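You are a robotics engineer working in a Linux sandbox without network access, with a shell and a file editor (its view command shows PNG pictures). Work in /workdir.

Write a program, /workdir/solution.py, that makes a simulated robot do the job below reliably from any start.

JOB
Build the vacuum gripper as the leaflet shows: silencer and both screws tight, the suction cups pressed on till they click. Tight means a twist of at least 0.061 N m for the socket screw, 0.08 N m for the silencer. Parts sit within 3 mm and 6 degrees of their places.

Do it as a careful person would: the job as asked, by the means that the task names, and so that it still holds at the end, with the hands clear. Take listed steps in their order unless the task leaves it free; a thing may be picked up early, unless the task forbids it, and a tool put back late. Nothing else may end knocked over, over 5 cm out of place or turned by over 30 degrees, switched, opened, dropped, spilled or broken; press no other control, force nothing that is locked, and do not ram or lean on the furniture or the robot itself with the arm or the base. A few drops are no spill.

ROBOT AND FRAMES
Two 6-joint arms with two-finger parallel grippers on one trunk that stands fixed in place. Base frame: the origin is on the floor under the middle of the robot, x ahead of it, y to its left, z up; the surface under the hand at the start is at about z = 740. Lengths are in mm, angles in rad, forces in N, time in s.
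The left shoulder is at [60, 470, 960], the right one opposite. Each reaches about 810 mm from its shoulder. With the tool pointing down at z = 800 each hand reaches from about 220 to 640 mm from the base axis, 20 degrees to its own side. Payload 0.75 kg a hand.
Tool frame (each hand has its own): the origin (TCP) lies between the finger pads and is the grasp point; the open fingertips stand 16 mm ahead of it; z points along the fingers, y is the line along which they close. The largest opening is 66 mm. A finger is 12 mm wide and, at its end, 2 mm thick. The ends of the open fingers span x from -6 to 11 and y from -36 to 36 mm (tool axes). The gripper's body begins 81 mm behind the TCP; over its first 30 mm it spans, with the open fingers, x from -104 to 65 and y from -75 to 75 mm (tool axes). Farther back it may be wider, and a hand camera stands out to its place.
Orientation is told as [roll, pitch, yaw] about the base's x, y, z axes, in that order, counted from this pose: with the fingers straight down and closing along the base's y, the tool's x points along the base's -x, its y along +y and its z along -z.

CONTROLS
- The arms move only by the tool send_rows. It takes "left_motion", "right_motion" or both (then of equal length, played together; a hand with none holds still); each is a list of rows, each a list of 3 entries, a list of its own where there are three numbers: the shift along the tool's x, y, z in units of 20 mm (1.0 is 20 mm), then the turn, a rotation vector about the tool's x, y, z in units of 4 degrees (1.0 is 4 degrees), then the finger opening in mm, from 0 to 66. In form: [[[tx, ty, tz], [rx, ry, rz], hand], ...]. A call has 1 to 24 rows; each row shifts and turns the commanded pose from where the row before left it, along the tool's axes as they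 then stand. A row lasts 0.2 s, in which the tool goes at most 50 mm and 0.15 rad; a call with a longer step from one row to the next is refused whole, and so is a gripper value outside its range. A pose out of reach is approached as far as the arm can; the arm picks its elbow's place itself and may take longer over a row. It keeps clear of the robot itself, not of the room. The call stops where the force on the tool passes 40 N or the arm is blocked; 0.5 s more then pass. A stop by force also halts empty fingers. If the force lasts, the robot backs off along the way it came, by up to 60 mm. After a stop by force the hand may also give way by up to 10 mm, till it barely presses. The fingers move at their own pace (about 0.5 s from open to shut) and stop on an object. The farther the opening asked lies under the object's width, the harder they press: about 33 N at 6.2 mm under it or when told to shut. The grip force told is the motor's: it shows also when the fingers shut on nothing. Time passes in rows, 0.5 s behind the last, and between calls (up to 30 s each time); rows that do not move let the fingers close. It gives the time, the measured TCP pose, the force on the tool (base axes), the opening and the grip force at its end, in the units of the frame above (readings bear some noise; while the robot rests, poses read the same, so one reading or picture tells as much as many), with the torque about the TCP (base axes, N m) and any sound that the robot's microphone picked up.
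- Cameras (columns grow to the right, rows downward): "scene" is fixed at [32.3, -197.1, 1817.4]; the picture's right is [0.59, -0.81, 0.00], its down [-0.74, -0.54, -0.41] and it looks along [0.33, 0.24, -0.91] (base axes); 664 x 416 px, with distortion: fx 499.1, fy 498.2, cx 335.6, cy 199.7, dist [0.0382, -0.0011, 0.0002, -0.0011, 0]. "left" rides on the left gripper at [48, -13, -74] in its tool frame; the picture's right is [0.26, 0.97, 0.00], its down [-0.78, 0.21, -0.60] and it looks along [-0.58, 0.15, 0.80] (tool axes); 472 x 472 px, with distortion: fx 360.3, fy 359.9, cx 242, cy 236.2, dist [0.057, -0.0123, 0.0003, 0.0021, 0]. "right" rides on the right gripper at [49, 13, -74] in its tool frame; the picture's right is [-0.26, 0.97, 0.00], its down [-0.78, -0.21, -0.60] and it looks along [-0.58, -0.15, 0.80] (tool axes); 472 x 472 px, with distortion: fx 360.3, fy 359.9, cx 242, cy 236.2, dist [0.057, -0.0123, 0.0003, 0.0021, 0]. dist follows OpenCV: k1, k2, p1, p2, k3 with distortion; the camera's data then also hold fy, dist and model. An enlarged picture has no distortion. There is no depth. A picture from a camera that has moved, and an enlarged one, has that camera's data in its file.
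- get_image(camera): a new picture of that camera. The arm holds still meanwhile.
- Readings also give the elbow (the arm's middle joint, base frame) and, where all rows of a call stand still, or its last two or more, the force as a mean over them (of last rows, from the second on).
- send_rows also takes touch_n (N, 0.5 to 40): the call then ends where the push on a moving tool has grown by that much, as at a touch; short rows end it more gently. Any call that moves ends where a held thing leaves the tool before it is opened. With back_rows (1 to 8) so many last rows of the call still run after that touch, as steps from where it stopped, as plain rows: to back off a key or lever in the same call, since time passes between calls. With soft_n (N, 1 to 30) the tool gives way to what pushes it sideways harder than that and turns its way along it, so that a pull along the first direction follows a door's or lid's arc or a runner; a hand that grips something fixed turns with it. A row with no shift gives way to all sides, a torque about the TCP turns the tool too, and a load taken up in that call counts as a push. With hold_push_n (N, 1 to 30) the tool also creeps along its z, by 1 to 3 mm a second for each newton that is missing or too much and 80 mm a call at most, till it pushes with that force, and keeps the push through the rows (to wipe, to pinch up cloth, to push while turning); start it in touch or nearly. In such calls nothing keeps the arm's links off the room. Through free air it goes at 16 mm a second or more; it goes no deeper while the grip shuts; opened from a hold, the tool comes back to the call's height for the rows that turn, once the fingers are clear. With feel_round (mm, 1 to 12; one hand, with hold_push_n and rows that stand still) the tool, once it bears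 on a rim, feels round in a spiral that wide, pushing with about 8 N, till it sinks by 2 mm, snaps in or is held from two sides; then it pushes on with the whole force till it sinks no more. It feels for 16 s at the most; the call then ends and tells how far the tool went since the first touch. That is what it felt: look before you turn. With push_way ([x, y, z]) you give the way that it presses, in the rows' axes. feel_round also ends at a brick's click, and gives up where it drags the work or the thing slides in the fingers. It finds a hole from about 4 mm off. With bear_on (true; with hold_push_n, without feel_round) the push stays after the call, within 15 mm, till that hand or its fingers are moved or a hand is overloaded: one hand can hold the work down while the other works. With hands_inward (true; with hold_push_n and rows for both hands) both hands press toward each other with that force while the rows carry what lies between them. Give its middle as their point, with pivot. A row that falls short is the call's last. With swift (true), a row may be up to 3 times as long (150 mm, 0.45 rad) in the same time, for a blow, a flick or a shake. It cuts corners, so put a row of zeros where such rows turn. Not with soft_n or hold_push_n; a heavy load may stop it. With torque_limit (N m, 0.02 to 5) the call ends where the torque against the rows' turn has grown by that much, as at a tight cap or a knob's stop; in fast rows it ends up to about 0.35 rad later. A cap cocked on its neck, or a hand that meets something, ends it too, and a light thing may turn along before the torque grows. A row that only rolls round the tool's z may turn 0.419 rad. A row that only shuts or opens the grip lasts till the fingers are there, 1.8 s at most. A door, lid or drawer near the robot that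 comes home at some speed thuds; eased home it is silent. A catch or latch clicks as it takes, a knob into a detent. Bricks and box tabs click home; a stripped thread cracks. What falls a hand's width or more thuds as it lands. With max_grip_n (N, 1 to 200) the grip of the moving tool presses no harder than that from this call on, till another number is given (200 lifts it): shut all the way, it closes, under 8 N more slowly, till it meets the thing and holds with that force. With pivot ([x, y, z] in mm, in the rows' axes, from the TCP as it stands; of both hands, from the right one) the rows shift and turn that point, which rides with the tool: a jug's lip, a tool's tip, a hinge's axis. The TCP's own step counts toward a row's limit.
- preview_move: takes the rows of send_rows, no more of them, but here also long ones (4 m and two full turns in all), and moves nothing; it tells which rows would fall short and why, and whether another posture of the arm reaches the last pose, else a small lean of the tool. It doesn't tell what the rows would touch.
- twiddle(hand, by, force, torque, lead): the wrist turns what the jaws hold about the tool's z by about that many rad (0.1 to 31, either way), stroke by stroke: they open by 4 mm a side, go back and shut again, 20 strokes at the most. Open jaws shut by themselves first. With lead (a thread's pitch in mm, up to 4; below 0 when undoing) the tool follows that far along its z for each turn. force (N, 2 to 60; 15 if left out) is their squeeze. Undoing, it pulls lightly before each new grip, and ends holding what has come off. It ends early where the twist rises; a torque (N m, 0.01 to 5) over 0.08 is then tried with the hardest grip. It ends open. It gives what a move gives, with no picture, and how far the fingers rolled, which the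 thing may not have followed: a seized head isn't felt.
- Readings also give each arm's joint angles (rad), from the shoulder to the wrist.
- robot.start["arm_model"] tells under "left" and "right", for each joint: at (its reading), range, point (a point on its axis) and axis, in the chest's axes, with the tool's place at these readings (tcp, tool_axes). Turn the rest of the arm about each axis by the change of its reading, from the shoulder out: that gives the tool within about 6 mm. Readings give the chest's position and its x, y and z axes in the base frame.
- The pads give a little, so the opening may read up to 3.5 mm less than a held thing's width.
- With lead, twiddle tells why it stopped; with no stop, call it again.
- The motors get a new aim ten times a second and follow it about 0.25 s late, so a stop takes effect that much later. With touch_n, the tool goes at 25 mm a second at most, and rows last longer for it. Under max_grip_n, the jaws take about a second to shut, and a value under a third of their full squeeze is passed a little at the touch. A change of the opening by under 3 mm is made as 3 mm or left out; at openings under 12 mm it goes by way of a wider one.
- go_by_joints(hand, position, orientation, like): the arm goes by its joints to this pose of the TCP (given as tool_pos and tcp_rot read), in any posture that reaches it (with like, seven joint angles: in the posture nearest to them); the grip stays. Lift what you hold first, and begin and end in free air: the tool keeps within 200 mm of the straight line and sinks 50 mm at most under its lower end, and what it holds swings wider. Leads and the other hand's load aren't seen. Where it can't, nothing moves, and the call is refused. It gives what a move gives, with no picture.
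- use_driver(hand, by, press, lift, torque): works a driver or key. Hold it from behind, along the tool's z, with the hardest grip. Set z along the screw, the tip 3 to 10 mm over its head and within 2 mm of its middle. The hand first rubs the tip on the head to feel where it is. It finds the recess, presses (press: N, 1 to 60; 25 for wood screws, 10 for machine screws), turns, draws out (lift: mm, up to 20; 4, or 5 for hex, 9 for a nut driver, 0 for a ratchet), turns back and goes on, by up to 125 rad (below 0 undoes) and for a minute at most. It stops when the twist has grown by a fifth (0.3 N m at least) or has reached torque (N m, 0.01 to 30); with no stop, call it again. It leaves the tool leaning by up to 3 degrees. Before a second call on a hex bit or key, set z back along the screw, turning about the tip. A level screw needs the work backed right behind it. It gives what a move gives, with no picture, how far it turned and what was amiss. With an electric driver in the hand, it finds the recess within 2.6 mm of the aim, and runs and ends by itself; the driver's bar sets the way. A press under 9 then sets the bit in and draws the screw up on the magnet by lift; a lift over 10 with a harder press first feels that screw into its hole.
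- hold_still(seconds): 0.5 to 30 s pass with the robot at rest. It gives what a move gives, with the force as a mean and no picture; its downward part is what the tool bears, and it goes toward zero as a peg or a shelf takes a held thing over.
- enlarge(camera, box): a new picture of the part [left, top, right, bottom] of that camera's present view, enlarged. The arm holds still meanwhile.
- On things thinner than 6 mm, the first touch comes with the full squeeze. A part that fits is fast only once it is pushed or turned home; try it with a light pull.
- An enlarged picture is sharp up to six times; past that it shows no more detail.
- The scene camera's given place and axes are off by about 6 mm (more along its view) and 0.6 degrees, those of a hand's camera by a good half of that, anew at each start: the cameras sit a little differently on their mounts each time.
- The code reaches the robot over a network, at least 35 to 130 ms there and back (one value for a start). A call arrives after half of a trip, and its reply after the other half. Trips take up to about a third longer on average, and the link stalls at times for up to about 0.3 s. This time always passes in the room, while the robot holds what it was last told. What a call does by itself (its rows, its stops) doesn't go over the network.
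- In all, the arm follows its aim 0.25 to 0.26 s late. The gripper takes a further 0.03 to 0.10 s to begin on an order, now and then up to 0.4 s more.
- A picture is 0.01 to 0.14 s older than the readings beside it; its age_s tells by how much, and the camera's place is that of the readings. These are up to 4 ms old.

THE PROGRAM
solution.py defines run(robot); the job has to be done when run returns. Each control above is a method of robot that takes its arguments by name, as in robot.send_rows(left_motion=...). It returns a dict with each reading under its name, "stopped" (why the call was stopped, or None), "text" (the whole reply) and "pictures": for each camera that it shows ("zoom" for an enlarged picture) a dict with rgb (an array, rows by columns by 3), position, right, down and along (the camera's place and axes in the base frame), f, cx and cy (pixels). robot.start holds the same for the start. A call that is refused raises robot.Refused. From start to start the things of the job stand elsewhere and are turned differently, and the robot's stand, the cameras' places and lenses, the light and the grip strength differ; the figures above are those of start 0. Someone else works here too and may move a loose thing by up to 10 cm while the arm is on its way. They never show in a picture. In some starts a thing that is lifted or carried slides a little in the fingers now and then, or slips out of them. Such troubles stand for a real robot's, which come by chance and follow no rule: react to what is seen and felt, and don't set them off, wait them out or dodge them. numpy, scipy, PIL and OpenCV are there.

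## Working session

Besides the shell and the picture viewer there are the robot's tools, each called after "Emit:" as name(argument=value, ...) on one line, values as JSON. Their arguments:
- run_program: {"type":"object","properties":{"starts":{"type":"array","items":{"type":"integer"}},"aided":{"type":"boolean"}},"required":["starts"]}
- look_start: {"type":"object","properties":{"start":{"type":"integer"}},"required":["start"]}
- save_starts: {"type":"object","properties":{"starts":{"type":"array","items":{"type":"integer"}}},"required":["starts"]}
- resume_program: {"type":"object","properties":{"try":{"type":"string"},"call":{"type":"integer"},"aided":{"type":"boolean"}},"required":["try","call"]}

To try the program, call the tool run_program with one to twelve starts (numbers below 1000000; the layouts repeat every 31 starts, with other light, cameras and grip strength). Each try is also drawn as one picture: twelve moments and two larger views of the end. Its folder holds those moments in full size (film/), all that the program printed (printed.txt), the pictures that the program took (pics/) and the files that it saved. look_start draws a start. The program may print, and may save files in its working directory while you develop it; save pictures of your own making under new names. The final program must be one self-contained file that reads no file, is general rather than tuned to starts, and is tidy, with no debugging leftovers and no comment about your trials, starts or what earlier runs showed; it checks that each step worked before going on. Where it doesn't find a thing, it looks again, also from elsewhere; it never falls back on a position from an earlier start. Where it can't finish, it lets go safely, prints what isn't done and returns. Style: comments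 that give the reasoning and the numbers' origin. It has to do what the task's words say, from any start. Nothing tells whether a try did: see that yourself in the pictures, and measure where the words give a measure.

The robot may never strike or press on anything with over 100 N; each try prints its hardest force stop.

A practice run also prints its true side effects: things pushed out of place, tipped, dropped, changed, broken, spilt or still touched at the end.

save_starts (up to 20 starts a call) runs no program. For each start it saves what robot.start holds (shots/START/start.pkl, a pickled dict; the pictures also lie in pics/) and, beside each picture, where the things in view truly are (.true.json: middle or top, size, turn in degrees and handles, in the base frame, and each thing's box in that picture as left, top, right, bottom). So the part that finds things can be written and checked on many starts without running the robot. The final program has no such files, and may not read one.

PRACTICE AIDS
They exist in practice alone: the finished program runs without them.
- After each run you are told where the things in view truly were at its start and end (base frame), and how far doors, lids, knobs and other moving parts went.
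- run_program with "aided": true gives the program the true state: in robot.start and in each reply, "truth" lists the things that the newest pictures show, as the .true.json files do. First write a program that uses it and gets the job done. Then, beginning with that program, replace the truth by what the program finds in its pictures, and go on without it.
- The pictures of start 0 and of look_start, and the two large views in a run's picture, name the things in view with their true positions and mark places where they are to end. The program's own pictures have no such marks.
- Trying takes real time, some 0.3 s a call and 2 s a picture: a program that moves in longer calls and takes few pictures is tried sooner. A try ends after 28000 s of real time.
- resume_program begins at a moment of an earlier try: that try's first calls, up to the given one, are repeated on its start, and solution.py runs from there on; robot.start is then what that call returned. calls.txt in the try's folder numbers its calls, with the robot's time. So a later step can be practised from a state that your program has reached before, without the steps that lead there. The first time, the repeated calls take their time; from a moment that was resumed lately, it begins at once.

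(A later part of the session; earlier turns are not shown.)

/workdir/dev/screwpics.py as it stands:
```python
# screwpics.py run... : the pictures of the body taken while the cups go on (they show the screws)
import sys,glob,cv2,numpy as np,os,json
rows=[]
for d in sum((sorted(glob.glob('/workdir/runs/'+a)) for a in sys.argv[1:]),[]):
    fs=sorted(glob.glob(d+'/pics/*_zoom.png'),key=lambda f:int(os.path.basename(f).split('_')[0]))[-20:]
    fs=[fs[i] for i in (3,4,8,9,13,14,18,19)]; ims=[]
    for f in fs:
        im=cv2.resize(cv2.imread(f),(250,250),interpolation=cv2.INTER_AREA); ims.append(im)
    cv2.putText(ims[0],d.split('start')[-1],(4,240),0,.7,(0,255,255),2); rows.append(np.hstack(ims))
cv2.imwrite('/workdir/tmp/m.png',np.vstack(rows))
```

Emit:
run_program(starts=[224,225,226,227,228,229,230,231,232,233,234,235])

```text
start 224: the program ran to its end; ended at 1067 s after 717 calls; force stops 0; side effects: none; picture: runs/039_start224/film.png
truly, at the start (base frame, mm): brass stem middle [406.0, 204.0, 766.0], turned 146.0 degrees; brass stem middle [308.0, 151.0, 766.0], turned -34.0 degrees; brass stem middle [383.0, 252.0, 766.0], turned -97.0 degrees; brass stem middle [417.0, -51.0, 766.0], turned 141.0 degrees; keeper middle [410.0, 346.0, 756.0], turned -93.0 degrees; suction cup middle [302.0, -312.0, 754.0], turned 27.0 degrees; suction cup middle [542.0, -212.0, 754.0], turned 44.0 degrees; suction cup middle [238.0, -240.0, 754.0], turned 14.0 degrees; suction cup middle [297.0, -212.0, 762.0], turned 15.0 degrees; socket screw middle [445.0, -131.0, 763.0], turned -104.0 degrees; socket screw middle [437.0, -163.0, 763.0], turned -104.0 degrees; silencer middle [498.0, 21.0, 761.0], turned 57.0 degrees; hex driver middle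 [424.0, -212.0, 807.0], turned -104.0 degrees; screw block middle [434.0, -175.0, 755.0], turned -104.0 degrees; peg board middle [297.0, -159.0, 747.0], turned -91.0 degrees; silencer block middle [270.0, 0.0, 747.0], turned -90.0 degrees
truly, at the end (base frame, mm): brass stem middle [429.0, 48.0, 812.0], turned -169.0 degrees; brass stem middle [361.0, 152.0, 812.0], turned -79.0 degrees; brass stem middle [429.0, 152.0, 812.0], turned -104.0 degrees; brass stem middle [361.0, 48.0, 812.0], turned 112.0 degrees; keeper middle [395.0, 100.0, 809.0], turned -91.0 degrees; suction cup middle [361.0, 152.0, 844.0], turned -63.0 degrees; suction cup middle [361.0, 48.0, 844.0], turned 68.0 degrees; suction cup middle [429.0, 48.0, 844.0], turned 170.0 degrees; suction cup middle [429.0, 152.0, 844.0], turned 162.0 degrees; socket screw middle [395.0, 124.0, 799.0], turned -38.0 degrees; socket screw middle [395.0, 76.0, 799.0], turned 0.0 degrees; silencer middle [395.0, -12.0, 806.0], turned 24.0 degrees; stem board middle [310.0, 370.0, 751.0], turned -90.0 degrees; hex driver middle [425.0, -211.0, 807.0], turned -104.0 degrees; keeper rest middle [411.0, 346.0, 746.0], turned -93.0 degrees; screw block middle [434.0, -175.0, 755.0], turned -104.0 degrees
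Trying anew: the hand did not get to the suction cup.
The vacuum gripper is built.

start 225: the program ran to its end; ended at 1034 s after 700 calls; force stops 0; side effects: none; picture: runs/039_start225/film.png
truly, at the start (base frame, mm): brass stem middle [414.0, 91.0, 766.0], turned 68.0 degrees; brass stem middle [361.0, 473.0, 766.0], turned -150.0 degrees; brass stem middle [505.0, 91.0, 766.0], turned 133.0 degrees; keeper middle [509.0, 269.0, 756.0], turned -69.0 degrees; suction cup middle [410.0, -397.0, 754.0], turned 11.0 degrees; suction cup middle [278.0, -30.0, 754.0], turned -127.0 degrees; suction cup middle [436.0, -110.0, 754.0], turned -160.0 degrees; suction cup middle [492.0, -73.0, 754.0], turned -173.0 degrees; socket screw middle [452.0, -173.0, 763.0], turned -94.0 degrees; socket screw middle [449.0, -206.0, 763.0], turned -94.0 degrees; silencer middle [316.0, 96.0, 761.0], turned 16.0 degrees; stem board middle [310.0, 270.0, 751.0], turned -90.0 degrees; keeper rest middle [509.0, 269.0, 746.0], turned -69.0 degrees; silencer block middle [270.0, -100.0, 747.0], turned -90.0 degrees; hex driver middle [445.0, -256.0, 807.0], turned -94.0 degrees; peg board middle [310.0, -260.0, 747.0], turned -90.0 degrees
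truly, at the end (base frame, mm): brass stem middle [429.0, 52.0, 812.0], turned 168.0 degrees; brass stem middle [429.0, -52.0, 812.0], turned 101.0 degrees; brass stem middle [361.0, 52.0, 812.0], turned 160.0 degrees; brass stem middle [361.0, -52.0, 812.0], turned 133.0 degrees; keeper middle [395.0, 1.0, 809.0], turned -90.0 degrees; suction cup middle [361.0, -52.0, 844.0], turned 56.0 degrees; suction cup middle [429.0, 52.0, 844.0], turned -139.0 degrees; suction cup middle [429.0, -52.0, 844.0], turned 179.0 degrees; suction cup middle [361.0, 52.0, 844.0], turned 131.0 degrees; silencer middle [395.0, -112.0, 806.0], turned -7.0 degrees; hex driver middle [445.0, -256.0, 807.0], turned -94.0 degrees; stem board middle [310.0, 270.0, 751.0], turned -90.0 degrees; peg board middle [310.0, -260.0, 747.0], turned -90.0 degrees; screw block middle [448.0, -218.0, 755.0], turned -94.0 degrees; keeper rest middle [509.0, 268.0, 746.0], turned -69.0 degrees
The vacuum gripper is built.

start 226: the program ran to its end; ended at 1447 s after 863 calls; force stops 0; side effects: none; picture: runs/039_start226/film.png
truly, at the start (base frame, mm): brass stem middle [496.0, 312.0, 766.0], turned -133.0 degrees; brass stem middle [386.0, 398.0, 766.0], turned 113.0 degrees; brass stem middle [565.0, 271.0, 766.0], turned 80.0 degrees; brass stem middle [452.0, 82.0, 766.0], turned -20.0 degrees; keeper middle [557.0, 144.0, 756.0], turned -75.0 degrees; suction cup middle [352.0, -29.0, 754.0], turned 99.0 degrees; suction cup middle [386.0, 25.0, 754.0], turned 24.0 degrees; suction cup middle [491.0, -157.0, 754.0], turned -32.0 degrees; suction cup middle [563.0, -143.0, 754.0], turned 52.0 degrees; socket screw middle [543.0, -251.0, 763.0], turned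 -85.0 degrees; socket screw middle [546.0, -283.0, 763.0], turned -85.0 degrees; silencer middle [638.0, -18.0, 761.0], turned -140.0 degrees; silencer block middle [370.0, -100.0, 747.0], turned -90.0 degrees; stem board middle [410.0, 270.0, 751.0], turned -90.0 degrees; peg board middle [410.0, -260.0, 747.0], turned -90.0 degrees; keeper rest middle [557.0, 144.0, 746.0], turned -75.0 degrees
truly, at the end (base frame, mm): brass stem middle [461.0, 52.0, 812.0], turned -149.0 degrees; brass stem middle [529.0, -52.0, 812.0], turned -146.0 degrees; brass stem middle [461.0, -52.0, 812.0], turned -8.0 degrees; brass stem middle [529.0, 52.0, 812.0], turned 11.0 degrees; keeper middle [495.0, 1.0, 809.0], turned -90.0 degrees; suction cup middle [529.0, 52.0, 844.0], turned 87.0 degrees; suction cup middle [461.0, 52.0, 844.0], turned 24.0 degrees; suction cup middle [461.0, -52.0, 844.0], turned -55.0 degrees; suction cup middle [529.0, -52.0, 844.0], turned 16.0 degrees; socket screw middle [495.0, -24.0, 799.0], turned 0.0 degrees; silencer middle [495.0, -112.0, 806.0], turned -11.0 degrees; hex driver middle [551.0, -333.0, 807.0], turned -85.0 degrees; stem board middle [410.0, 270.0, 751.0], turned -90.0 degrees; peg board middle [410.0, -260.0, 747.0], turned -90.0 degrees; screw block middle [547.0, -295.0, 755.0], turned -85.0 degrees
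The vacuum gripper is built.

start 227: the program ran to its end; ended at 996 s after 674 calls; force stops 0; side effects: none; picture: runs/039_start227/film.png
truly, at the start (base frame, mm): brass stem middle [420.0, 288.0, 766.0], turned 176.0 degrees; brass stem middle [283.0, -14.0, 766.0], turned 166.0 degrees; brass stem middle [348.0, -17.0, 766.0], turned 26.0 degrees; brass stem middle [283.0, 333.0, 766.0], turned -126.0 degrees; keeper middle [409.0, 168.0, 756.0], turned -86.0 degrees; suction cup middle [290.0, -497.0, 754.0], turned -98.0 degrees; suction cup middle [339.0, -208.0, 754.0], turned -8.0 degrees; suction cup middle [414.0, -497.0, 754.0], turned -27.0 degrees; suction cup middle [504.0, -219.0, 754.0], turned -18.0 degrees; silencer middle [427.0, -188.0, 761.0], turned -134.0 degrees; stem board middle [310.0, 170.0, 751.0], turned -90.0 degrees; silencer block middle [270.0, -200.0, 747.0], turned -90.0 degrees; peg board middle [310.0, -360.0, 747.0], turned -90.0 degrees; leaflet middle [674.0, -61.0, 873.0], turned -96.0 degrees; hex driver middle [510.0, -427.0, 807.0], turned -75.0 degrees; screw block middle [501.0, -390.0, 755.0], turned -75.0 degrees
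truly, at the end (base frame, mm): brass stem middle [361.0, -48.0, 812.0], turned 87.0 degrees; brass stem middle [361.0, -153.0, 812.0], turned 144.0 degrees; brass stem middle [429.0, -152.0, 812.0], turned -35.0 degrees; keeper middle [395.0, -101.0, 809.0], turned -90.0 degrees; suction cup middle [429.0, -152.0, 844.0], turned -41.0 degrees; suction cup middle [429.0, -48.0, 844.0], turned 5.0 degrees; suction cup middle [361.0, -48.0, 844.0], turned 29.0 degrees; suction cup middle [361.0, -153.0, 844.0], turned -60.0 degrees; socket screw middle [395.0, -124.0, 799.0], turned -5.0 degrees; silencer middle [395.0, -212.0, 806.0], turned 162.0 degrees; hex driver middle [510.0, -427.0, 807.0], turned -75.0 degrees; peg board middle [310.0, -360.0, 747.0], turned -90.0 degrees; screw block middle [501.0, -390.0, 755.0], turned -75.0 degrees; silencer block middle [270.0, -200.0, 747.0], turned -90.0 degrees; stem board middle [310.0, 170.0, 751.0], turned -90.0 degrees; keeper rest middle [409.0, 168.0, 746.0], turned -86.0 degrees
The vacuum gripper is built.

start 228: the program ran to its end; ended at 980 s after 655 calls; force stops 0; side effects: none; picture: runs/039_start228/film.png
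truly, at the start (base frame, mm): brass stem middle [503.0, 165.0, 766.0], turned -134.0 degrees; brass stem middle [258.0, 222.0, 766.0], turned 97.0 degrees; brass stem middle [278.0, 346.0, 766.0], turned -66.0 degrees; brass stem middle [435.0, 291.0, 766.0], turned 99.0 degrees; keeper middle [418.0, 135.0, 756.0], turned -85.0 degrees; suction cup middle [265.0, -101.0, 754.0], turned 78.0 degrees; suction cup middle [310.0, -492.0, 754.0], turned -105.0 degrees; suction cup middle [408.0, -432.0, 755.0], turned 82.0 degrees; socket screw middle [470.0, -368.0, 763.0], turned -71.0 degrees; socket screw middle [480.0, -399.0, 763.0], turned -71.0 degrees; silencer middle [352.0, -1.0, 761.0], turned -172.0 degrees; hex driver middle [496.0, -447.0, 807.0], turned -71.0 degrees; stem board middle [310.0, 170.0, 751.0], turned -90.0 degrees; screw block middle [484.0, -410.0, 755.0], turned -71.0 degrees; peg board middle [330.0, -389.0, 747.0], turned -94.0 degrees; leaflet middle [656.0, 28.0, 873.0], turned -83.0 degrees
truly, at the end (base frame, mm): brass stem middle [361.0, -48.0, 812.0], turned -156.0 degrees; brass stem middle [361.0, -152.0, 812.0], turned -125.0 degrees; keeper middle [395.0, -101.0, 809.0], turned -90.0 degrees; suction cup middle [429.0, -48.0, 844.0], turned 12.0 degrees; suction cup middle [429.0, -152.0, 844.0], turned -58.0 degrees; suction cup middle [361.0, -48.0, 844.0], turned -130.0 degrees; suction cup middle [361.0, -152.0, 844.0], turned -152.0 degrees; silencer middle [395.0, -212.0, 806.0], turned 104.0 degrees; hex driver middle [496.0, -446.0, 807.0], turned -72.0 degrees; peg board middle [330.0, -389.0, 747.0], turned -94.0 degrees; screw block middle [484.0, -410.0, 755.0], turned -72.0 degrees; silencer block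 middle [270.0, -200.0, 747.0], turned -90.0 degrees; stem board middle [310.0, 170.0, 751.0], turned -90.0 degrees; keeper rest middle [418.0, 135.0, 746.0], turned -85.0 degrees
The vacuum gripper is built.

start 229: the program ran to its end; ended at 1650 s after 1034 calls; force stops 0; side effects: none; picture: runs/039_start229/film.png
truly, at the start (base frame, mm): brass stem middle [657.0, 254.0, 766.0], turned -169.0 degrees; brass stem middle [636.0, -3.0, 766.0], turned 2.0 degrees; brass stem middle [334.0, 74.0, 766.0], turned 64.0 degrees; brass stem middle [433.0, 110.0, 766.0], turned -127.0 degrees; keeper middle [526.0, 169.0, 756.0], turned -76.0 degrees; suction cup middle [599.0, -60.0, 754.0], turned -76.0 degrees; suction cup middle [411.0, 1.0, 754.0], turned -162.0 degrees; suction cup middle [349.0, -8.0, 754.0], turned 6.0 degrees; suction cup middle [484.0, -238.0, 754.0], turned -128.0 degrees; socket screw middle [558.0, -181.0, 763.0], turned -67.0 degrees; socket screw middle [571.0, -212.0, 763.0], turned -67.0 degrees; silencer middle [550.0, -385.0, 761.0], turned -64.0 degrees; stem board middle [410.0, 270.0, 751.0], turned -90.0 degrees; silencer block middle [370.0, -100.0, 747.0], turned -90.0 degrees; peg board middle [410.0, -260.0, 747.0], turned -90.0 degrees; hex driver middle [590.0, -259.0, 807.0], turned -67.0 degrees
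truly, at the end (base frame, mm): brass stem middle [529.0, 52.0, 812.0], turned 169.0 degrees; brass stem middle [461.0, -52.0, 812.0], turned 79.0 degrees; brass stem middle [461.0, 52.0, 812.0], turned -123.0 degrees; keeper middle [495.0, 0.0, 809.0], turned -90.0 degrees; suction cup middle [461.0, 52.0, 844.0], turned -159.0 degrees; suction cup middle [529.0, -52.0, 844.0], turned -128.0 degrees; suction cup middle [529.0, 52.0, 844.0], turned -14.0 degrees; suction cup middle [461.0, -52.0, 844.0], turned -82.0 degrees; socket screw middle [495.0, -24.0, 799.0], turned -11.0 degrees; silencer middle [495.0, -112.0, 806.0], turned -31.0 degrees; stem board middle [410.0, 270.0, 751.0], turned -90.0 degrees; peg board middle [410.0, -260.0, 747.0], turned -90.0 degrees; hex driver middle [590.0, -259.0, 807.0], turned -67.0 degrees; screw block middle [576.0, -223.0, 755.0], turned -67.0 degrees; keeper rest middle [527.0, 168.0, 746.0], turned -76.0 degrees
The vacuum gripper is built.

start 230: the program ran to its end; ended at 1423 s after 889 calls; force stops 0; side effects: none; picture: runs/039_start230/film.png
truly, at the start (base frame, mm): brass stem middle [357.0, 56.0, 766.0], turned 103.0 degrees; brass stem middle [492.0, 116.0, 766.0], turned -116.0 degrees; brass stem middle [447.0, 112.0, 766.0], turned -76.0 degrees; brass stem middle [394.0, -31.0, 766.0], turned -157.0 degrees; keeper middle [608.0, 216.0, 756.0], turned -100.0 degrees; suction cup middle [562.0, -170.0, 754.0], turned -111.0 degrees; suction cup middle [458.0, -356.0, 754.0], turned -9.0 degrees; suction cup middle [621.0, -259.0, 754.0], turned -104.0 degrees; suction cup middle [368.0, -359.0, 754.0], turned -35.0 degrees; socket screw middle [535.0, -245.0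, 763.0], turned -86.0 degrees; socket screw middle [537.0, -278.0, 763.0], turned -86.0 degrees; silencer middle [450.0, -134.0, 761.0], turned 147.0 degrees; hex driver middle [540.0, -329.0, 807.0], turned -86.0 degrees; peg board middle [410.0, -260.0, 747.0], turned -90.0 degrees; silencer block middle [370.0, -100.0, 747.0], turned -90.0 degrees; screw block middle [538.0, -290.0, 755.0], turned -86.0 degrees
truly, at the end (base frame, mm): brass stem middle [529.0, -52.0, 812.0], turned 101.0 degrees; brass stem middle [529.0, 52.0, 812.0], turned -80.0 degrees; brass stem middle [461.0, 52.0, 812.0], turned -79.0 degrees; brass stem middle [461.0, -52.0, 812.0], turned -154.0 degrees; keeper middle [495.0, 0.0, 809.0], turned -91.0 degrees; suction cup middle [529.0, -52.0, 844.0], turned -122.0 degrees; suction cup middle [461.0, 52.0, 844.0], turned -42.0 degrees; suction cup middle [461.0, -52.0, 844.0], turned -72.0 degrees; suction cup middle [529.0, 52.0, 844.0], turned -79.0 degrees; silencer middle [495.0, -112.0, 806.0], turned 159.0 degrees; hex driver middle [541.0, -328.0, 807.0], turned -86.0 degrees; peg board middle [410.0, -260.0, 747.0], turned -90.0 degrees; stem board middle [410.0, 270.0, 751.0], turned -90.0 degrees; screw block middle [538.0, -290.0, 755.0], turned -86.0 degrees
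Looking again: something has been moved.
The vacuum gripper is built.

start 231: the program ran to its end; ended at 930 s after 646 calls; force stops 0; side effects: none; picture: runs/039_start231/film.png
truly, at the start (base frame, mm): brass stem middle [605.0, 190.0, 766.0], turned -6.0 degrees; brass stem middle [437.0, -20.0, 766.0], turned 1.0 degrees; brass stem middle [356.0, 26.0, 766.0], turned -161.0 degrees; brass stem middle [487.0, 269.0, 766.0], turned 108.0 degrees; keeper middle [555.0, 81.0, 756.0], turned -71.0 degrees; suction cup middle [466.0, -477.0, 754.0], turned 59.0 degrees; suction cup middle [577.0, -252.0, 754.0], turned 81.0 degrees; suction cup middle [445.0, -342.0, 762.0], turned 170.0 degrees; suction cup middle [603.0, -76.0, 754.0], turned -97.0 degrees; socket screw middle [640.0, -362.0, 763.0], turned -124.0 degrees; socket screw middle [622.0, -389.0, 763.0], turned -124.0 degrees; silencer middle [617.0, -137.0, 761.0], turned -36.0 degrees; stem board middle [410.0, 170.0, 751.0], turned -90.0 degrees; silencer block middle [370.0, -200.0, 747.0], turned -90.0 degrees; keeper rest middle [555.0, 81.0, 746.0], turned -71.0 degrees; peg board middle [435.0, -328.0, 747.0], turned -97.0 degrees
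truly, at the end (base frame, mm): brass stem middle [461.0, -48.0, 812.0], turned -6.0 degrees; brass stem middle [461.0, -152.0, 812.0], turned 174.0 degrees; brass stem middle [529.0, -48.0, 812.0], turned -178.0 degrees; keeper middle [495.0, -101.0, 809.0], turned -90.0 degrees; suction cup middle [461.0, -152.0, 844.0], turned 103.0 degrees; suction cup middle [461.0, -48.0, 844.0], turned -101.0 degrees; socket screw middle [495.0, -124.0, 799.0], turned -115.0 degrees; hex driver middle [594.0, -431.0, 807.0], turned -124.0 degrees; peg board middle [436.0, -327.0, 747.0], turned -97.0 degrees; silencer block middle [370.0, -200.0, 747.0], turned -90.0 degrees; screw block middle [615.0, -399.0, 755.0], turned -124.0 degrees; stem board middle [410.0, 170.0, 751.0], turned -90.0 degrees
The vacuum gripper is built.

start 232: the program ran to its end; ended at 1620 s after 990 calls; force stops 0; side effects: none; picture: runs/039_start232/film.png
truly, at the start (base frame, mm): brass stem middle [486.0, 134.0, 766.0], turned -102.0 degrees; brass stem middle [446.0, 97.0, 766.0], turned 57.0 degrees; brass stem middle [672.0, 177.0, 766.0], turned -101.0 degrees; brass stem middle [362.0, 319.0, 766.0], turned -44.0 degrees; keeper middle [577.0, 287.0, 756.0], turned -108.0 degrees; suction cup middle [395.0, -352.0, 754.0], turned 25.0 degrees; suction cup middle [453.0, 41.0, 754.0], turned 88.0 degrees; suction cup middle [478.0, -216.0, 762.0], turned -114.0 degrees; suction cup middle [683.0, -148.0, 754.0], turned 54.0 degrees; socket screw middle [575.0, -195.0, 763.0], turned -89.0 degrees; socket screw middle [576.0, -228.0, 763.0], turned -89.0 degrees; silencer middle [420.0, 187.0, 761.0], turned 82.0 degrees; peg board middle [461.0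, -177.0, 747.0], turned -82.0 degrees; silencer block middle [420.0, -50.0, 747.0], turned -90.0 degrees; hex driver middle [577.0, -279.0, 807.0], turned -89.0 degrees; screw block middle [576.0, -240.0, 755.0], turned -89.0 degrees
truly, at the end (base frame, mm): brass stem middle [511.0, 102.0, 812.0], turned -79.0 degrees; brass stem middle [511.0, -2.0, 812.0], turned 11.0 degrees; brass stem middle [579.0, -2.0, 812.0], turned -101.0 degrees; brass stem middle [579.0, 102.0, 812.0], turned 146.0 degrees; keeper middle [545.0, 50.0, 809.0], turned -90.0 degrees; suction cup middle [511.0, 102.0, 844.0], turned -178.0 degrees; suction cup middle [579.0, 102.0, 844.0], turned 65.0 degrees; suction cup middle [511.0, -2.0, 844.0], turned -13.0 degrees; suction cup middle [579.0, -2.0, 844.0], turned 65.0 degrees; silencer middle [545.0, -62.0, 806.0], turned -8.0 degrees; stem board middle [460.0, 320.0, 751.0], turned -90.0 degrees; keeper rest middle [577.0, 287.0, 746.0], turned -107.0 degrees; peg board middle [460.0, -176.0, 747.0], turned -82.0 degrees; screw block middle [576.0, -240.0, 755.0], turned -88.0 degrees
The vacuum gripper is built.

start 233: the program ran to its end; ended at 994 s after 658 calls; force stops 0; side effects: none; picture: runs/039_start233/film.png
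truly, at the start (base frame, mm): brass stem middle [403.0, -39.0, 766.0], turned 176.0 degrees; brass stem middle [619.0, 35.0, 766.0], turned 89.0 degrees; brass stem middle [337.0, -46.0, 766.0], turned -48.0 degrees; brass stem middle [376.0, 13.0, 766.0], turned 8.0 degrees; keeper middle [556.0, 173.0, 756.0], turned -79.0 degrees; suction cup middle [458.0, -463.0, 754.0], turned -88.0 degrees; suction cup middle [379.0, -318.0, 762.0], turned 78.0 degrees; suction cup middle [412.0, -261.0, 754.0], turned 34.0 degrees; suction cup middle [503.0, 24.0, 754.0], turned -84.0 degrees; socket screw middle [536.0, -241.0, 763.0], turned -81.0 degrees; socket screw middle [542.0, -274.0, 763.0], turned -81.0 degrees; silencer middle [602.0, -122.0, 761.0], turned -97.0 degrees; hex driver middle [549.0, -324.0, 807.0], turned -81.0 degrees; silencer block middle [370.0, -200.0, 747.0], turned -90.0 degrees; stem board middle [410.0, 170.0, 751.0], turned -90.0 degrees; peg board middle [410.0, -360.0, 747.0], turned -90.0 degrees
truly, at the end (base frame, mm): brass stem middle [529.0, -152.0, 812.0], turned -170.0 degrees; brass stem middle [461.0, -48.0, 812.0], turned 102.0 degrees; brass stem middle [461.0, -152.0, 812.0], turned -72.0 degrees; brass stem middle [529.0, -49.0, 812.0], turned 11.0 degrees; keeper middle [496.0, -101.0, 809.0], turned -90.0 degrees; suction cup middle [529.0, -49.0, 844.0], turned 104.0 degrees; suction cup middle [529.0, -152.0, 844.0], turned 10.0 degrees; suction cup middle [461.0, -152.0, 844.0], turned 22.0 degrees; suction cup middle [461.0, -48.0, 844.0], turned -63.0 degrees; socket screw middle [495.0, -124.0, 799.0], turned -39.0 degrees; silencer middle [495.0, -212.0, 806.0], turned -175.0 degrees; hex driver middle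 [549.0, -323.0, 807.0], turned -80.0 degrees; peg board middle [410.0, -360.0, 747.0], turned -90.0 degrees; screw block middle [542.0, -286.0, 755.0], turned -80.0 degrees; silencer block middle [370.0, -200.0, 747.0], turned -90.0 degrees; stem board middle [410.0, 170.0, 751.0], turned -90.0 degrees
Looking again: something has been moved.
The vacuum gripper is built.

start 234: the program ran to its end; ended at 1143 s after 820 calls; force stops 0; side effects: none; picture: runs/039_start234/film.png
truly, at the start (base frame, mm): brass stem middle [396.0, 127.0, 766.0], turned 77.0 degrees; brass stem middle [456.0, 237.0, 766.0], turned 154.0 degrees; brass stem middle [502.0, 416.0, 766.0], turned 75.0 degrees; brass stem middle [468.0, 480.0, 766.0], turned 98.0 degrees; keeper middle [551.0, 236.0, 756.0], turned -81.0 degrees; suction cup middle [586.0, -90.0, 754.0], turned 58.0 degrees; suction cup middle [351.0, 29.0, 754.0], turned 63.0 degrees; suction cup middle [495.0, -161.0, 754.0], turned 47.0 degrees; suction cup middle [602.0, -250.0, 754.0], turned 55.0 degrees; socket screw middle [486.0, -247.0, 763.0], turned -93.0 degrees; socket screw middle [485.0, -280.0, 763.0], turned -93.0 degrees; silencer middle [518.0, 57.0, 761.0], turned -93.0 degrees; silencer block middle [320.0, -100.0, 747.0], turned -90.0 degrees; stem board middle [360.0, 270.0, 751.0], turned -90.0 degrees; peg board middle [360.0, -260.0, 747.0], turned -90.0 degrees; hex driver middle [482.0, -331.0, 807.0], turned -93.0 degrees
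truly, at the end (base frame, mm): brass stem middle [479.0, 52.0, 812.0], turned 34.0 degrees; brass stem middle [411.0, -52.0, 812.0], turned 79.0 degrees; brass stem middle [411.0, 51.0, 812.0], turned 33.0 degrees; brass stem middle [479.0, -52.0, 812.0], turned 171.0 degrees; keeper middle [445.0, -1.0, 809.0], turned -90.0 degrees; suction cup middle [411.0, 51.0, 844.0], turned 46.0 degrees; suction cup middle [479.0, 52.0, 844.0], turned 40.0 degrees; silencer middle [445.0, -112.0, 806.0], turned -161.0 degrees; hex driver middle [482.0, -331.0, 807.0], turned -93.0 degrees; stem board middle [360.0, 270.0, 751.0], turned -90.0 degrees; screw block middle [484.0, -293.0, 755.0], turned -93.0 degrees; peg board middle [360.0, -260.0, 747.0], turned -90.0 degrees; keeper rest middle [552.0, 236.0, 746.0], turned -80.0 degrees
The vacuum gripper is built.

start 235: the program ran to its end; ended at 913 s after 637 calls; force stops 0; side effects: none; picture: runs/039_start235/film.png
truly, at the start (base frame, mm): brass stem middle [492.0, 8.0, 766.0], turned -12.0 degrees; brass stem middle [434.0, -21.0, 766.0], turned 135.0 degrees; brass stem middle [237.0, -103.0, 766.0], turned -27.0 degrees; brass stem middle [440.0, 247.0, 766.0], turned -84.0 degrees; keeper middle [410.0, 98.0, 756.0], turned -92.0 degrees; suction cup middle [504.0, -169.0, 754.0], turned -92.0 degrees; suction cup middle [381.0, -34.0, 754.0], turned 158.0 degrees; suction cup middle [589.0, -377.0, 754.0], turned -61.0 degrees; suction cup middle [524.0, -303.0, 754.0], turned -46.0 degrees; socket screw middle [448.0, -321.0, 763.0], turned -100.0 degrees; socket screw middle [442.0, -354.0, 763.0], turned -100.0 degrees; silencer middle [267.0, -29.0, 761.0], turned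 -22.0 degrees; hex driver middle [432.0, -403.0, 807.0], turned -100.0 degrees; stem board middle [310.0, 120.0, 751.0], turned -90.0 degrees; silencer block middle [270.0, -250.0, 747.0], turned -90.0 degrees; keeper rest middle [410.0, 98.0, 746.0], turned -92.0 degrees
truly, at the end (base frame, mm): brass stem middle [429.0, -98.0, 812.0], turned 22.0 degrees; brass stem middle [429.0, -202.0, 812.0], turned 114.0 degrees; brass stem middle [361.0, -98.0, 812.0], turned 58.0 degrees; keeper middle [395.0, -149.0, 809.0], turned -90.0 degrees; suction cup middle [429.0, -98.0, 844.0], turned 155.0 degrees; suction cup middle [361.0, -98.0, 844.0], turned -56.0 degrees; suction cup middle [429.0, -202.0, 844.0], turned -49.0 degrees; suction cup middle [361.0, -202.0, 844.0], turned -57.0 degrees; silencer middle [395.0, -262.0, 806.0], turned -95.0 degrees; hex driver middle [433.0, -403.0, 807.0], turned -100.0 degrees; peg board middle [310.0, -410.0, 747.0], turned -90.0 degrees; screw block middle [440.0, -365.0, 755.0], turned -100.0 degrees; silencer block middle [270.0, -250.0, 747.0], turned -90.0 degrees; stem board middle [310.0, 120.0, 751.0], turned -90.0 degrees
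The vacuum gripper is built.
```

```bash
cd /workdir; python3 dev/screwpics.py '039_start22*'; cp tmp/m.png tmp/m1.png; python3 dev/screwpics.py '039_start23*'; cp tmp/m.png tmp/m2.png; cmp solution.py runs/039_start235/solution.py && echo same
```

```text
same
```

View /workdir/tmp/m1.png

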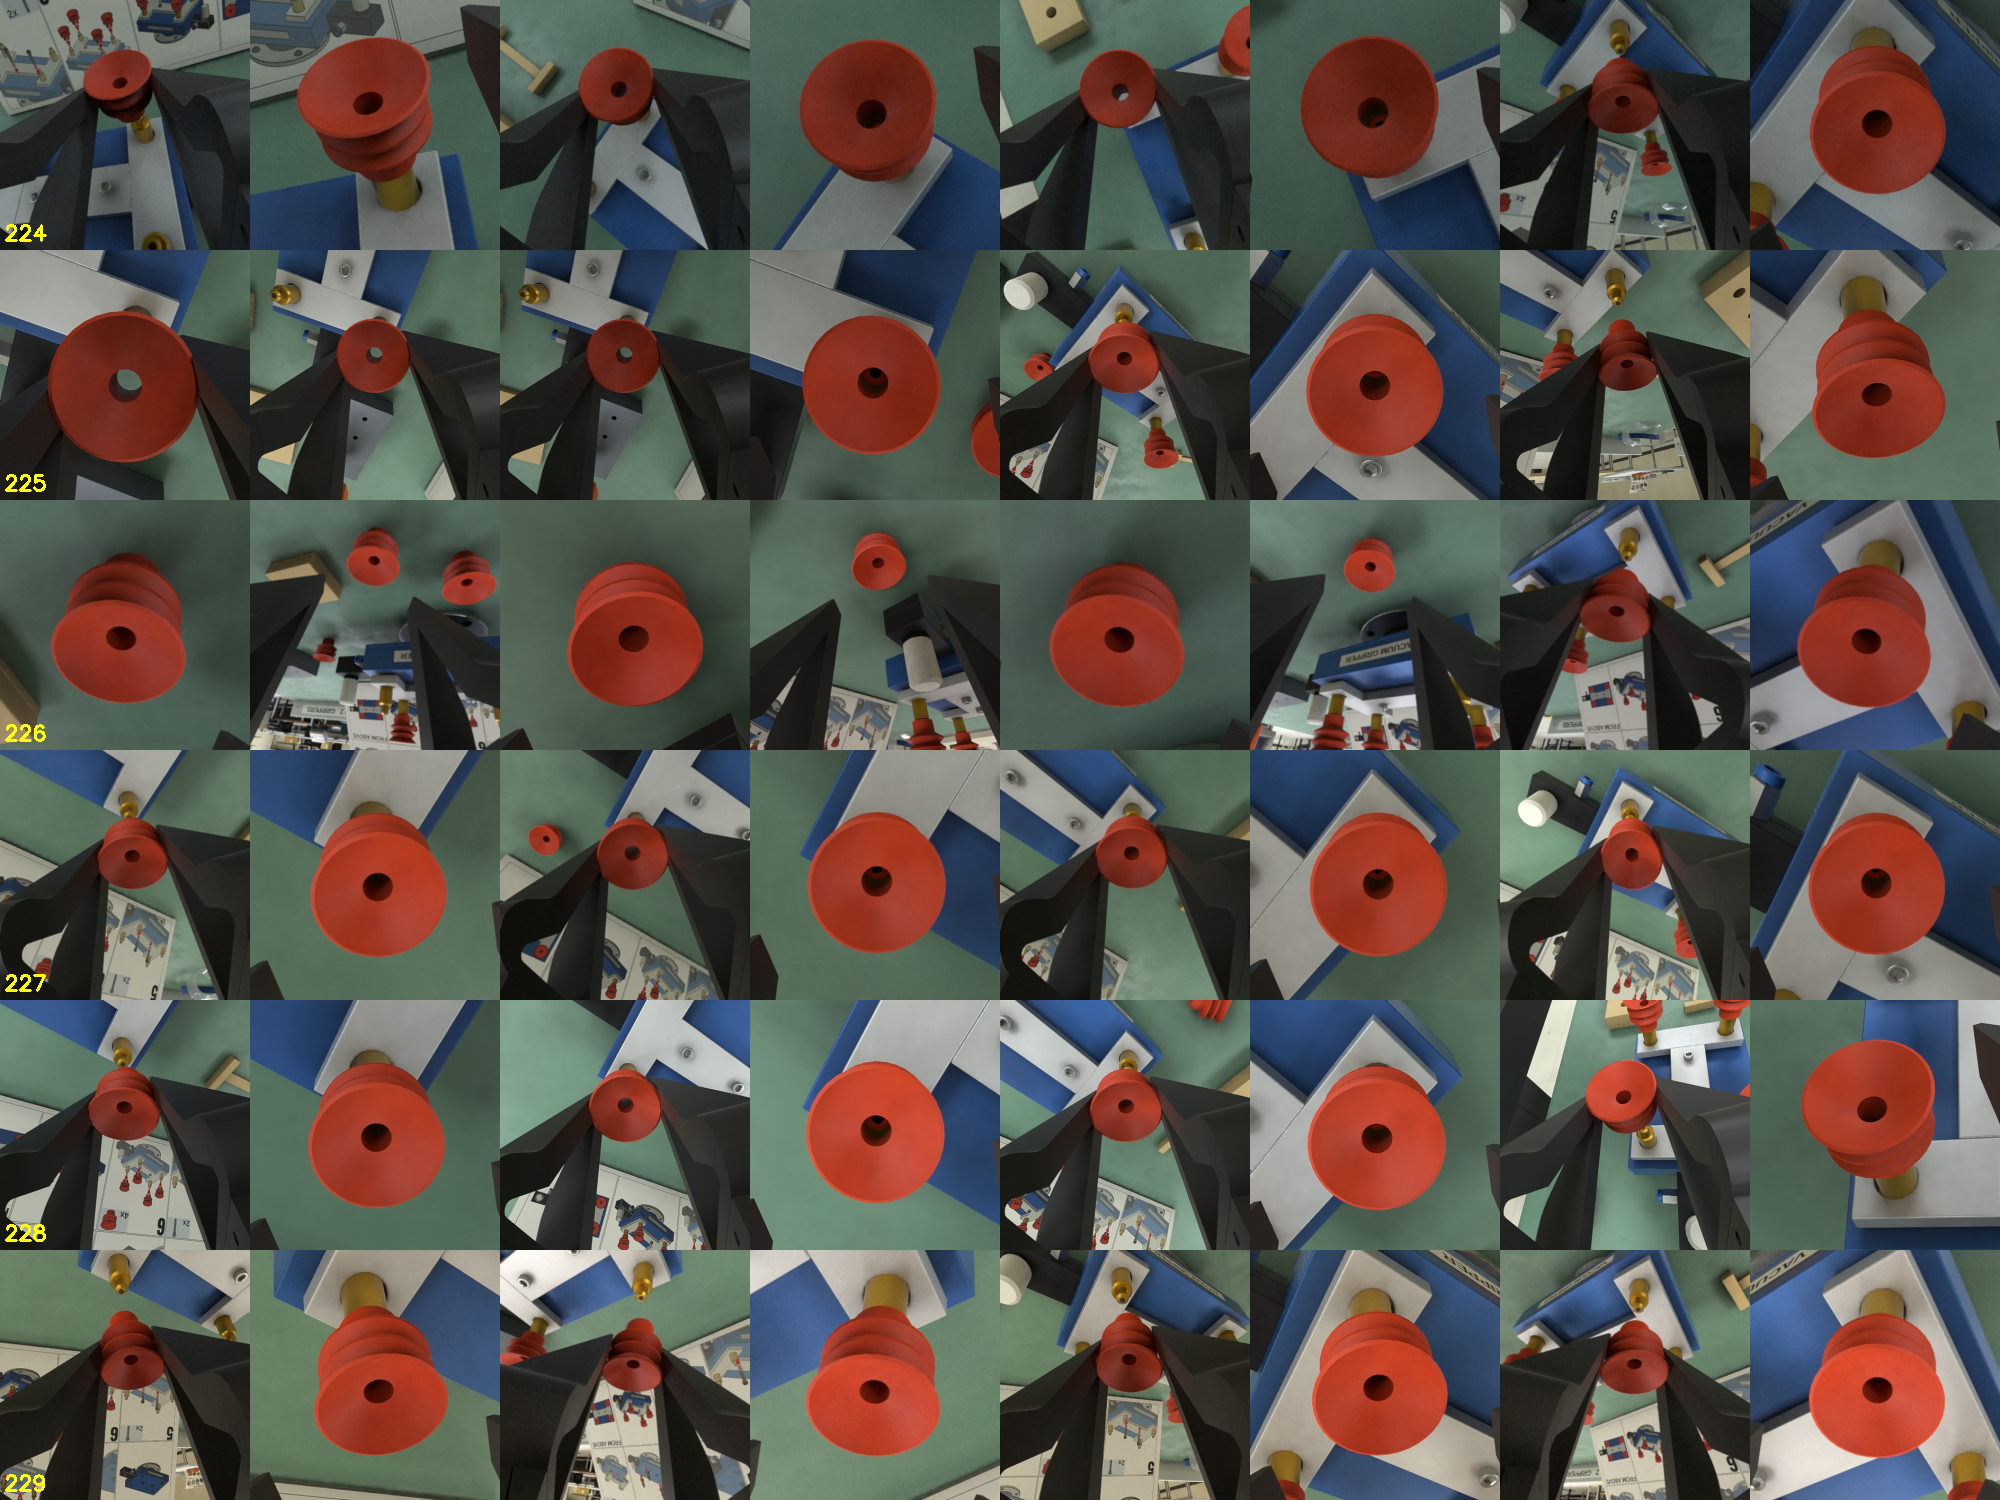

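View /workdir/tmp/m2.png

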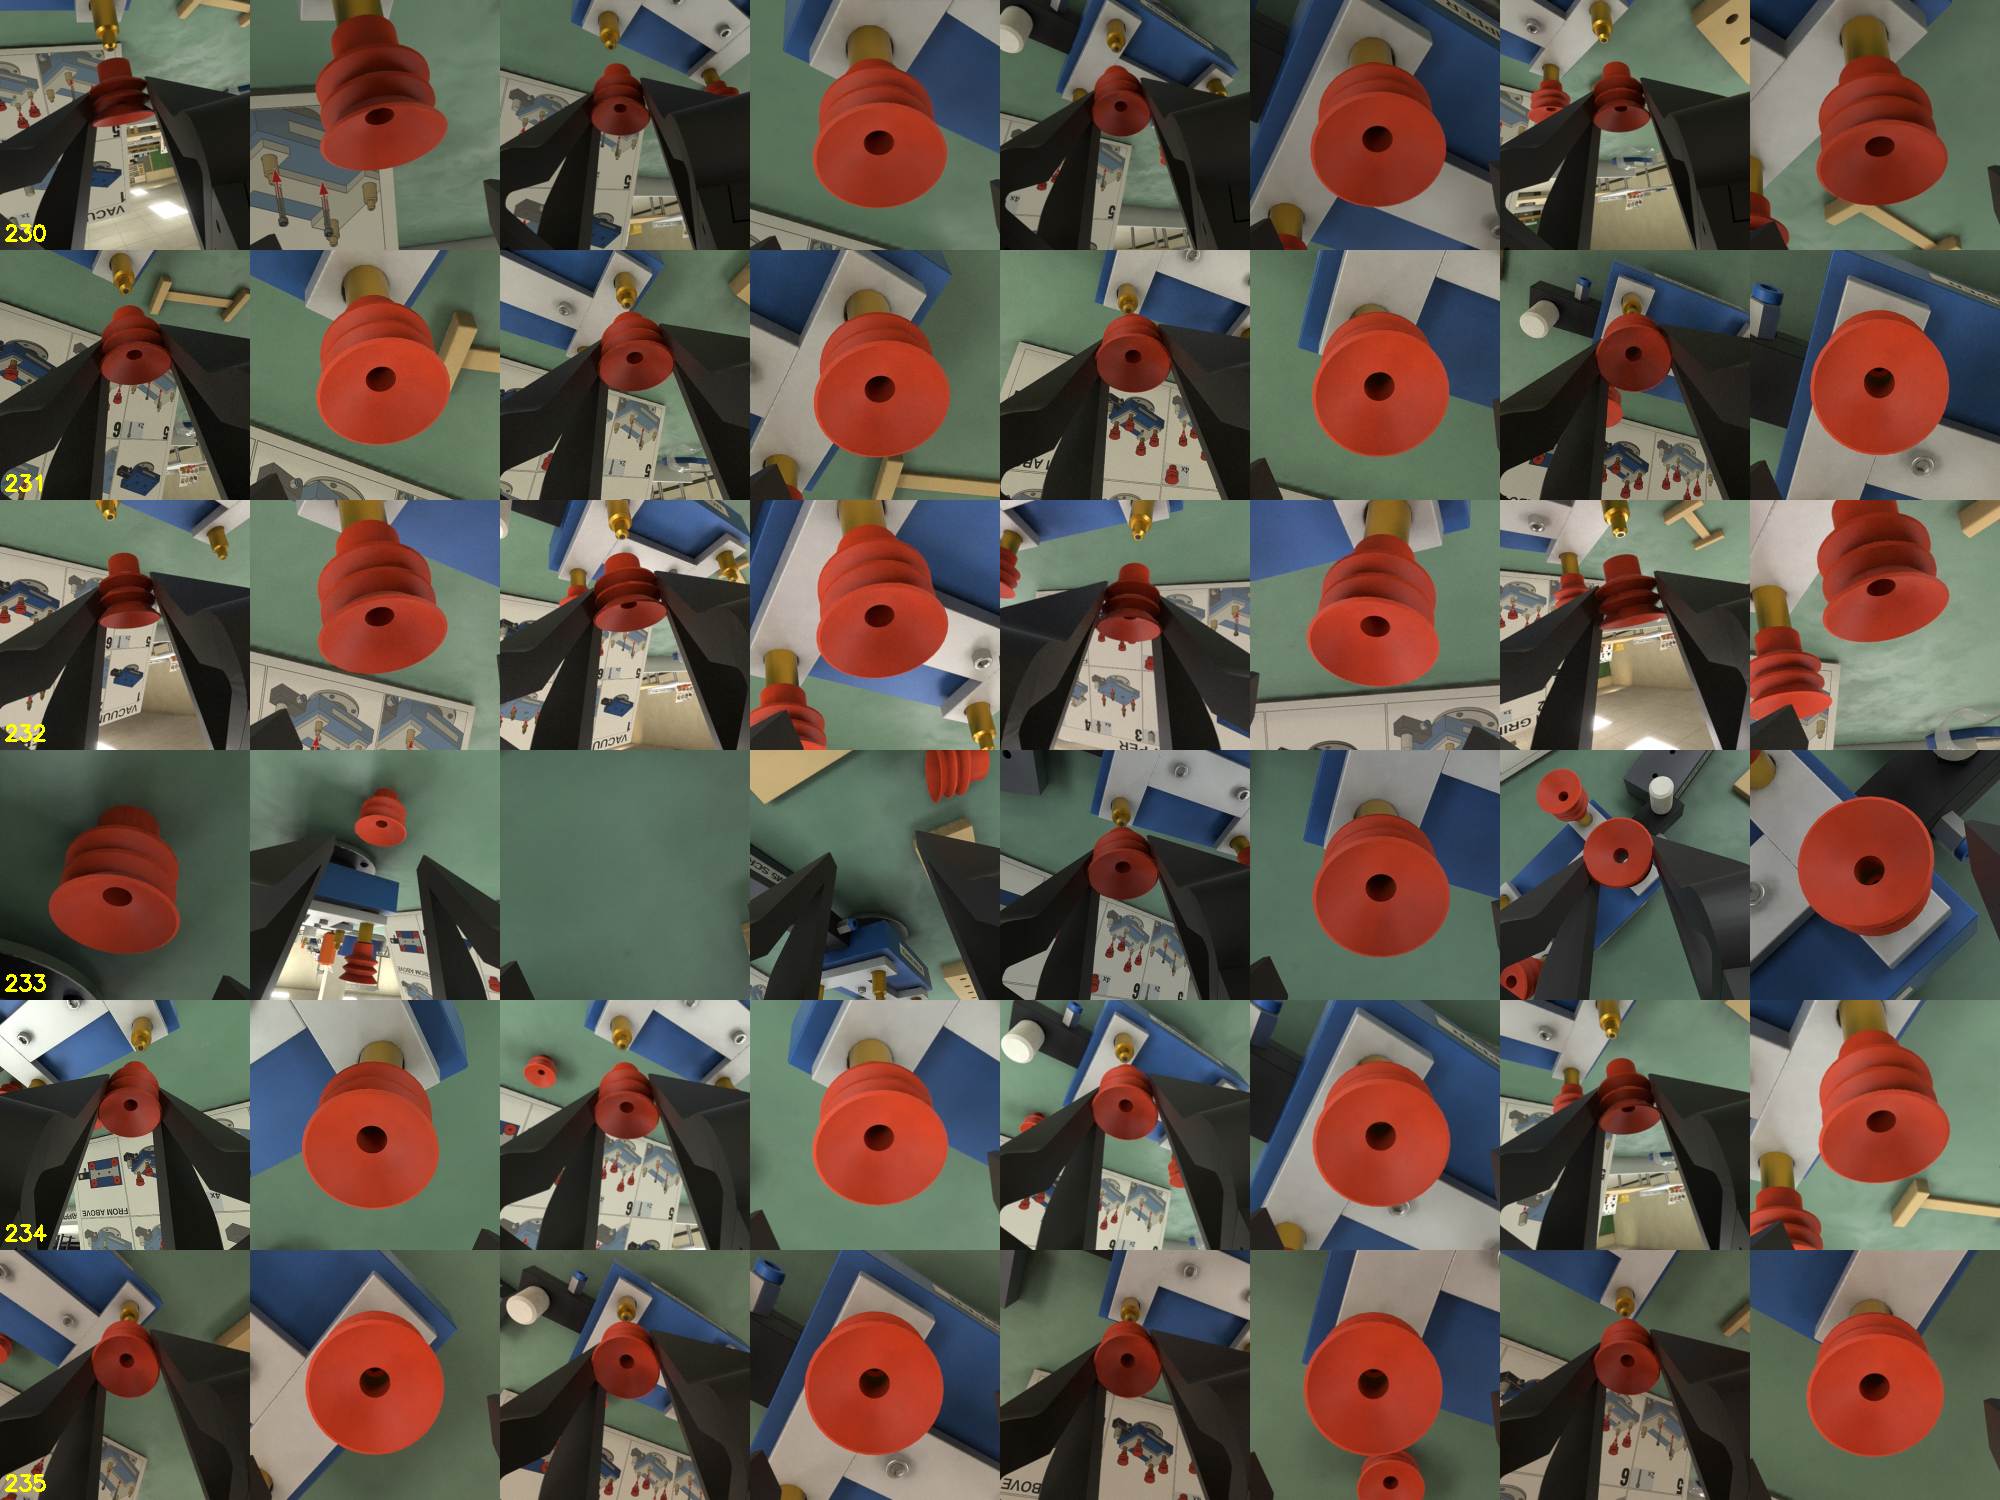

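```bash
cd /workdir && cmp solution.py solution_036.py && echo identical && python3 -m py_compile solution.py && echo compiles && wc -l solution.py && grep -nE "open\(|pickle|truth|imwrite|\.save\(" solution.py | head
```

```text
identical
compiles
2264 solution.py
```

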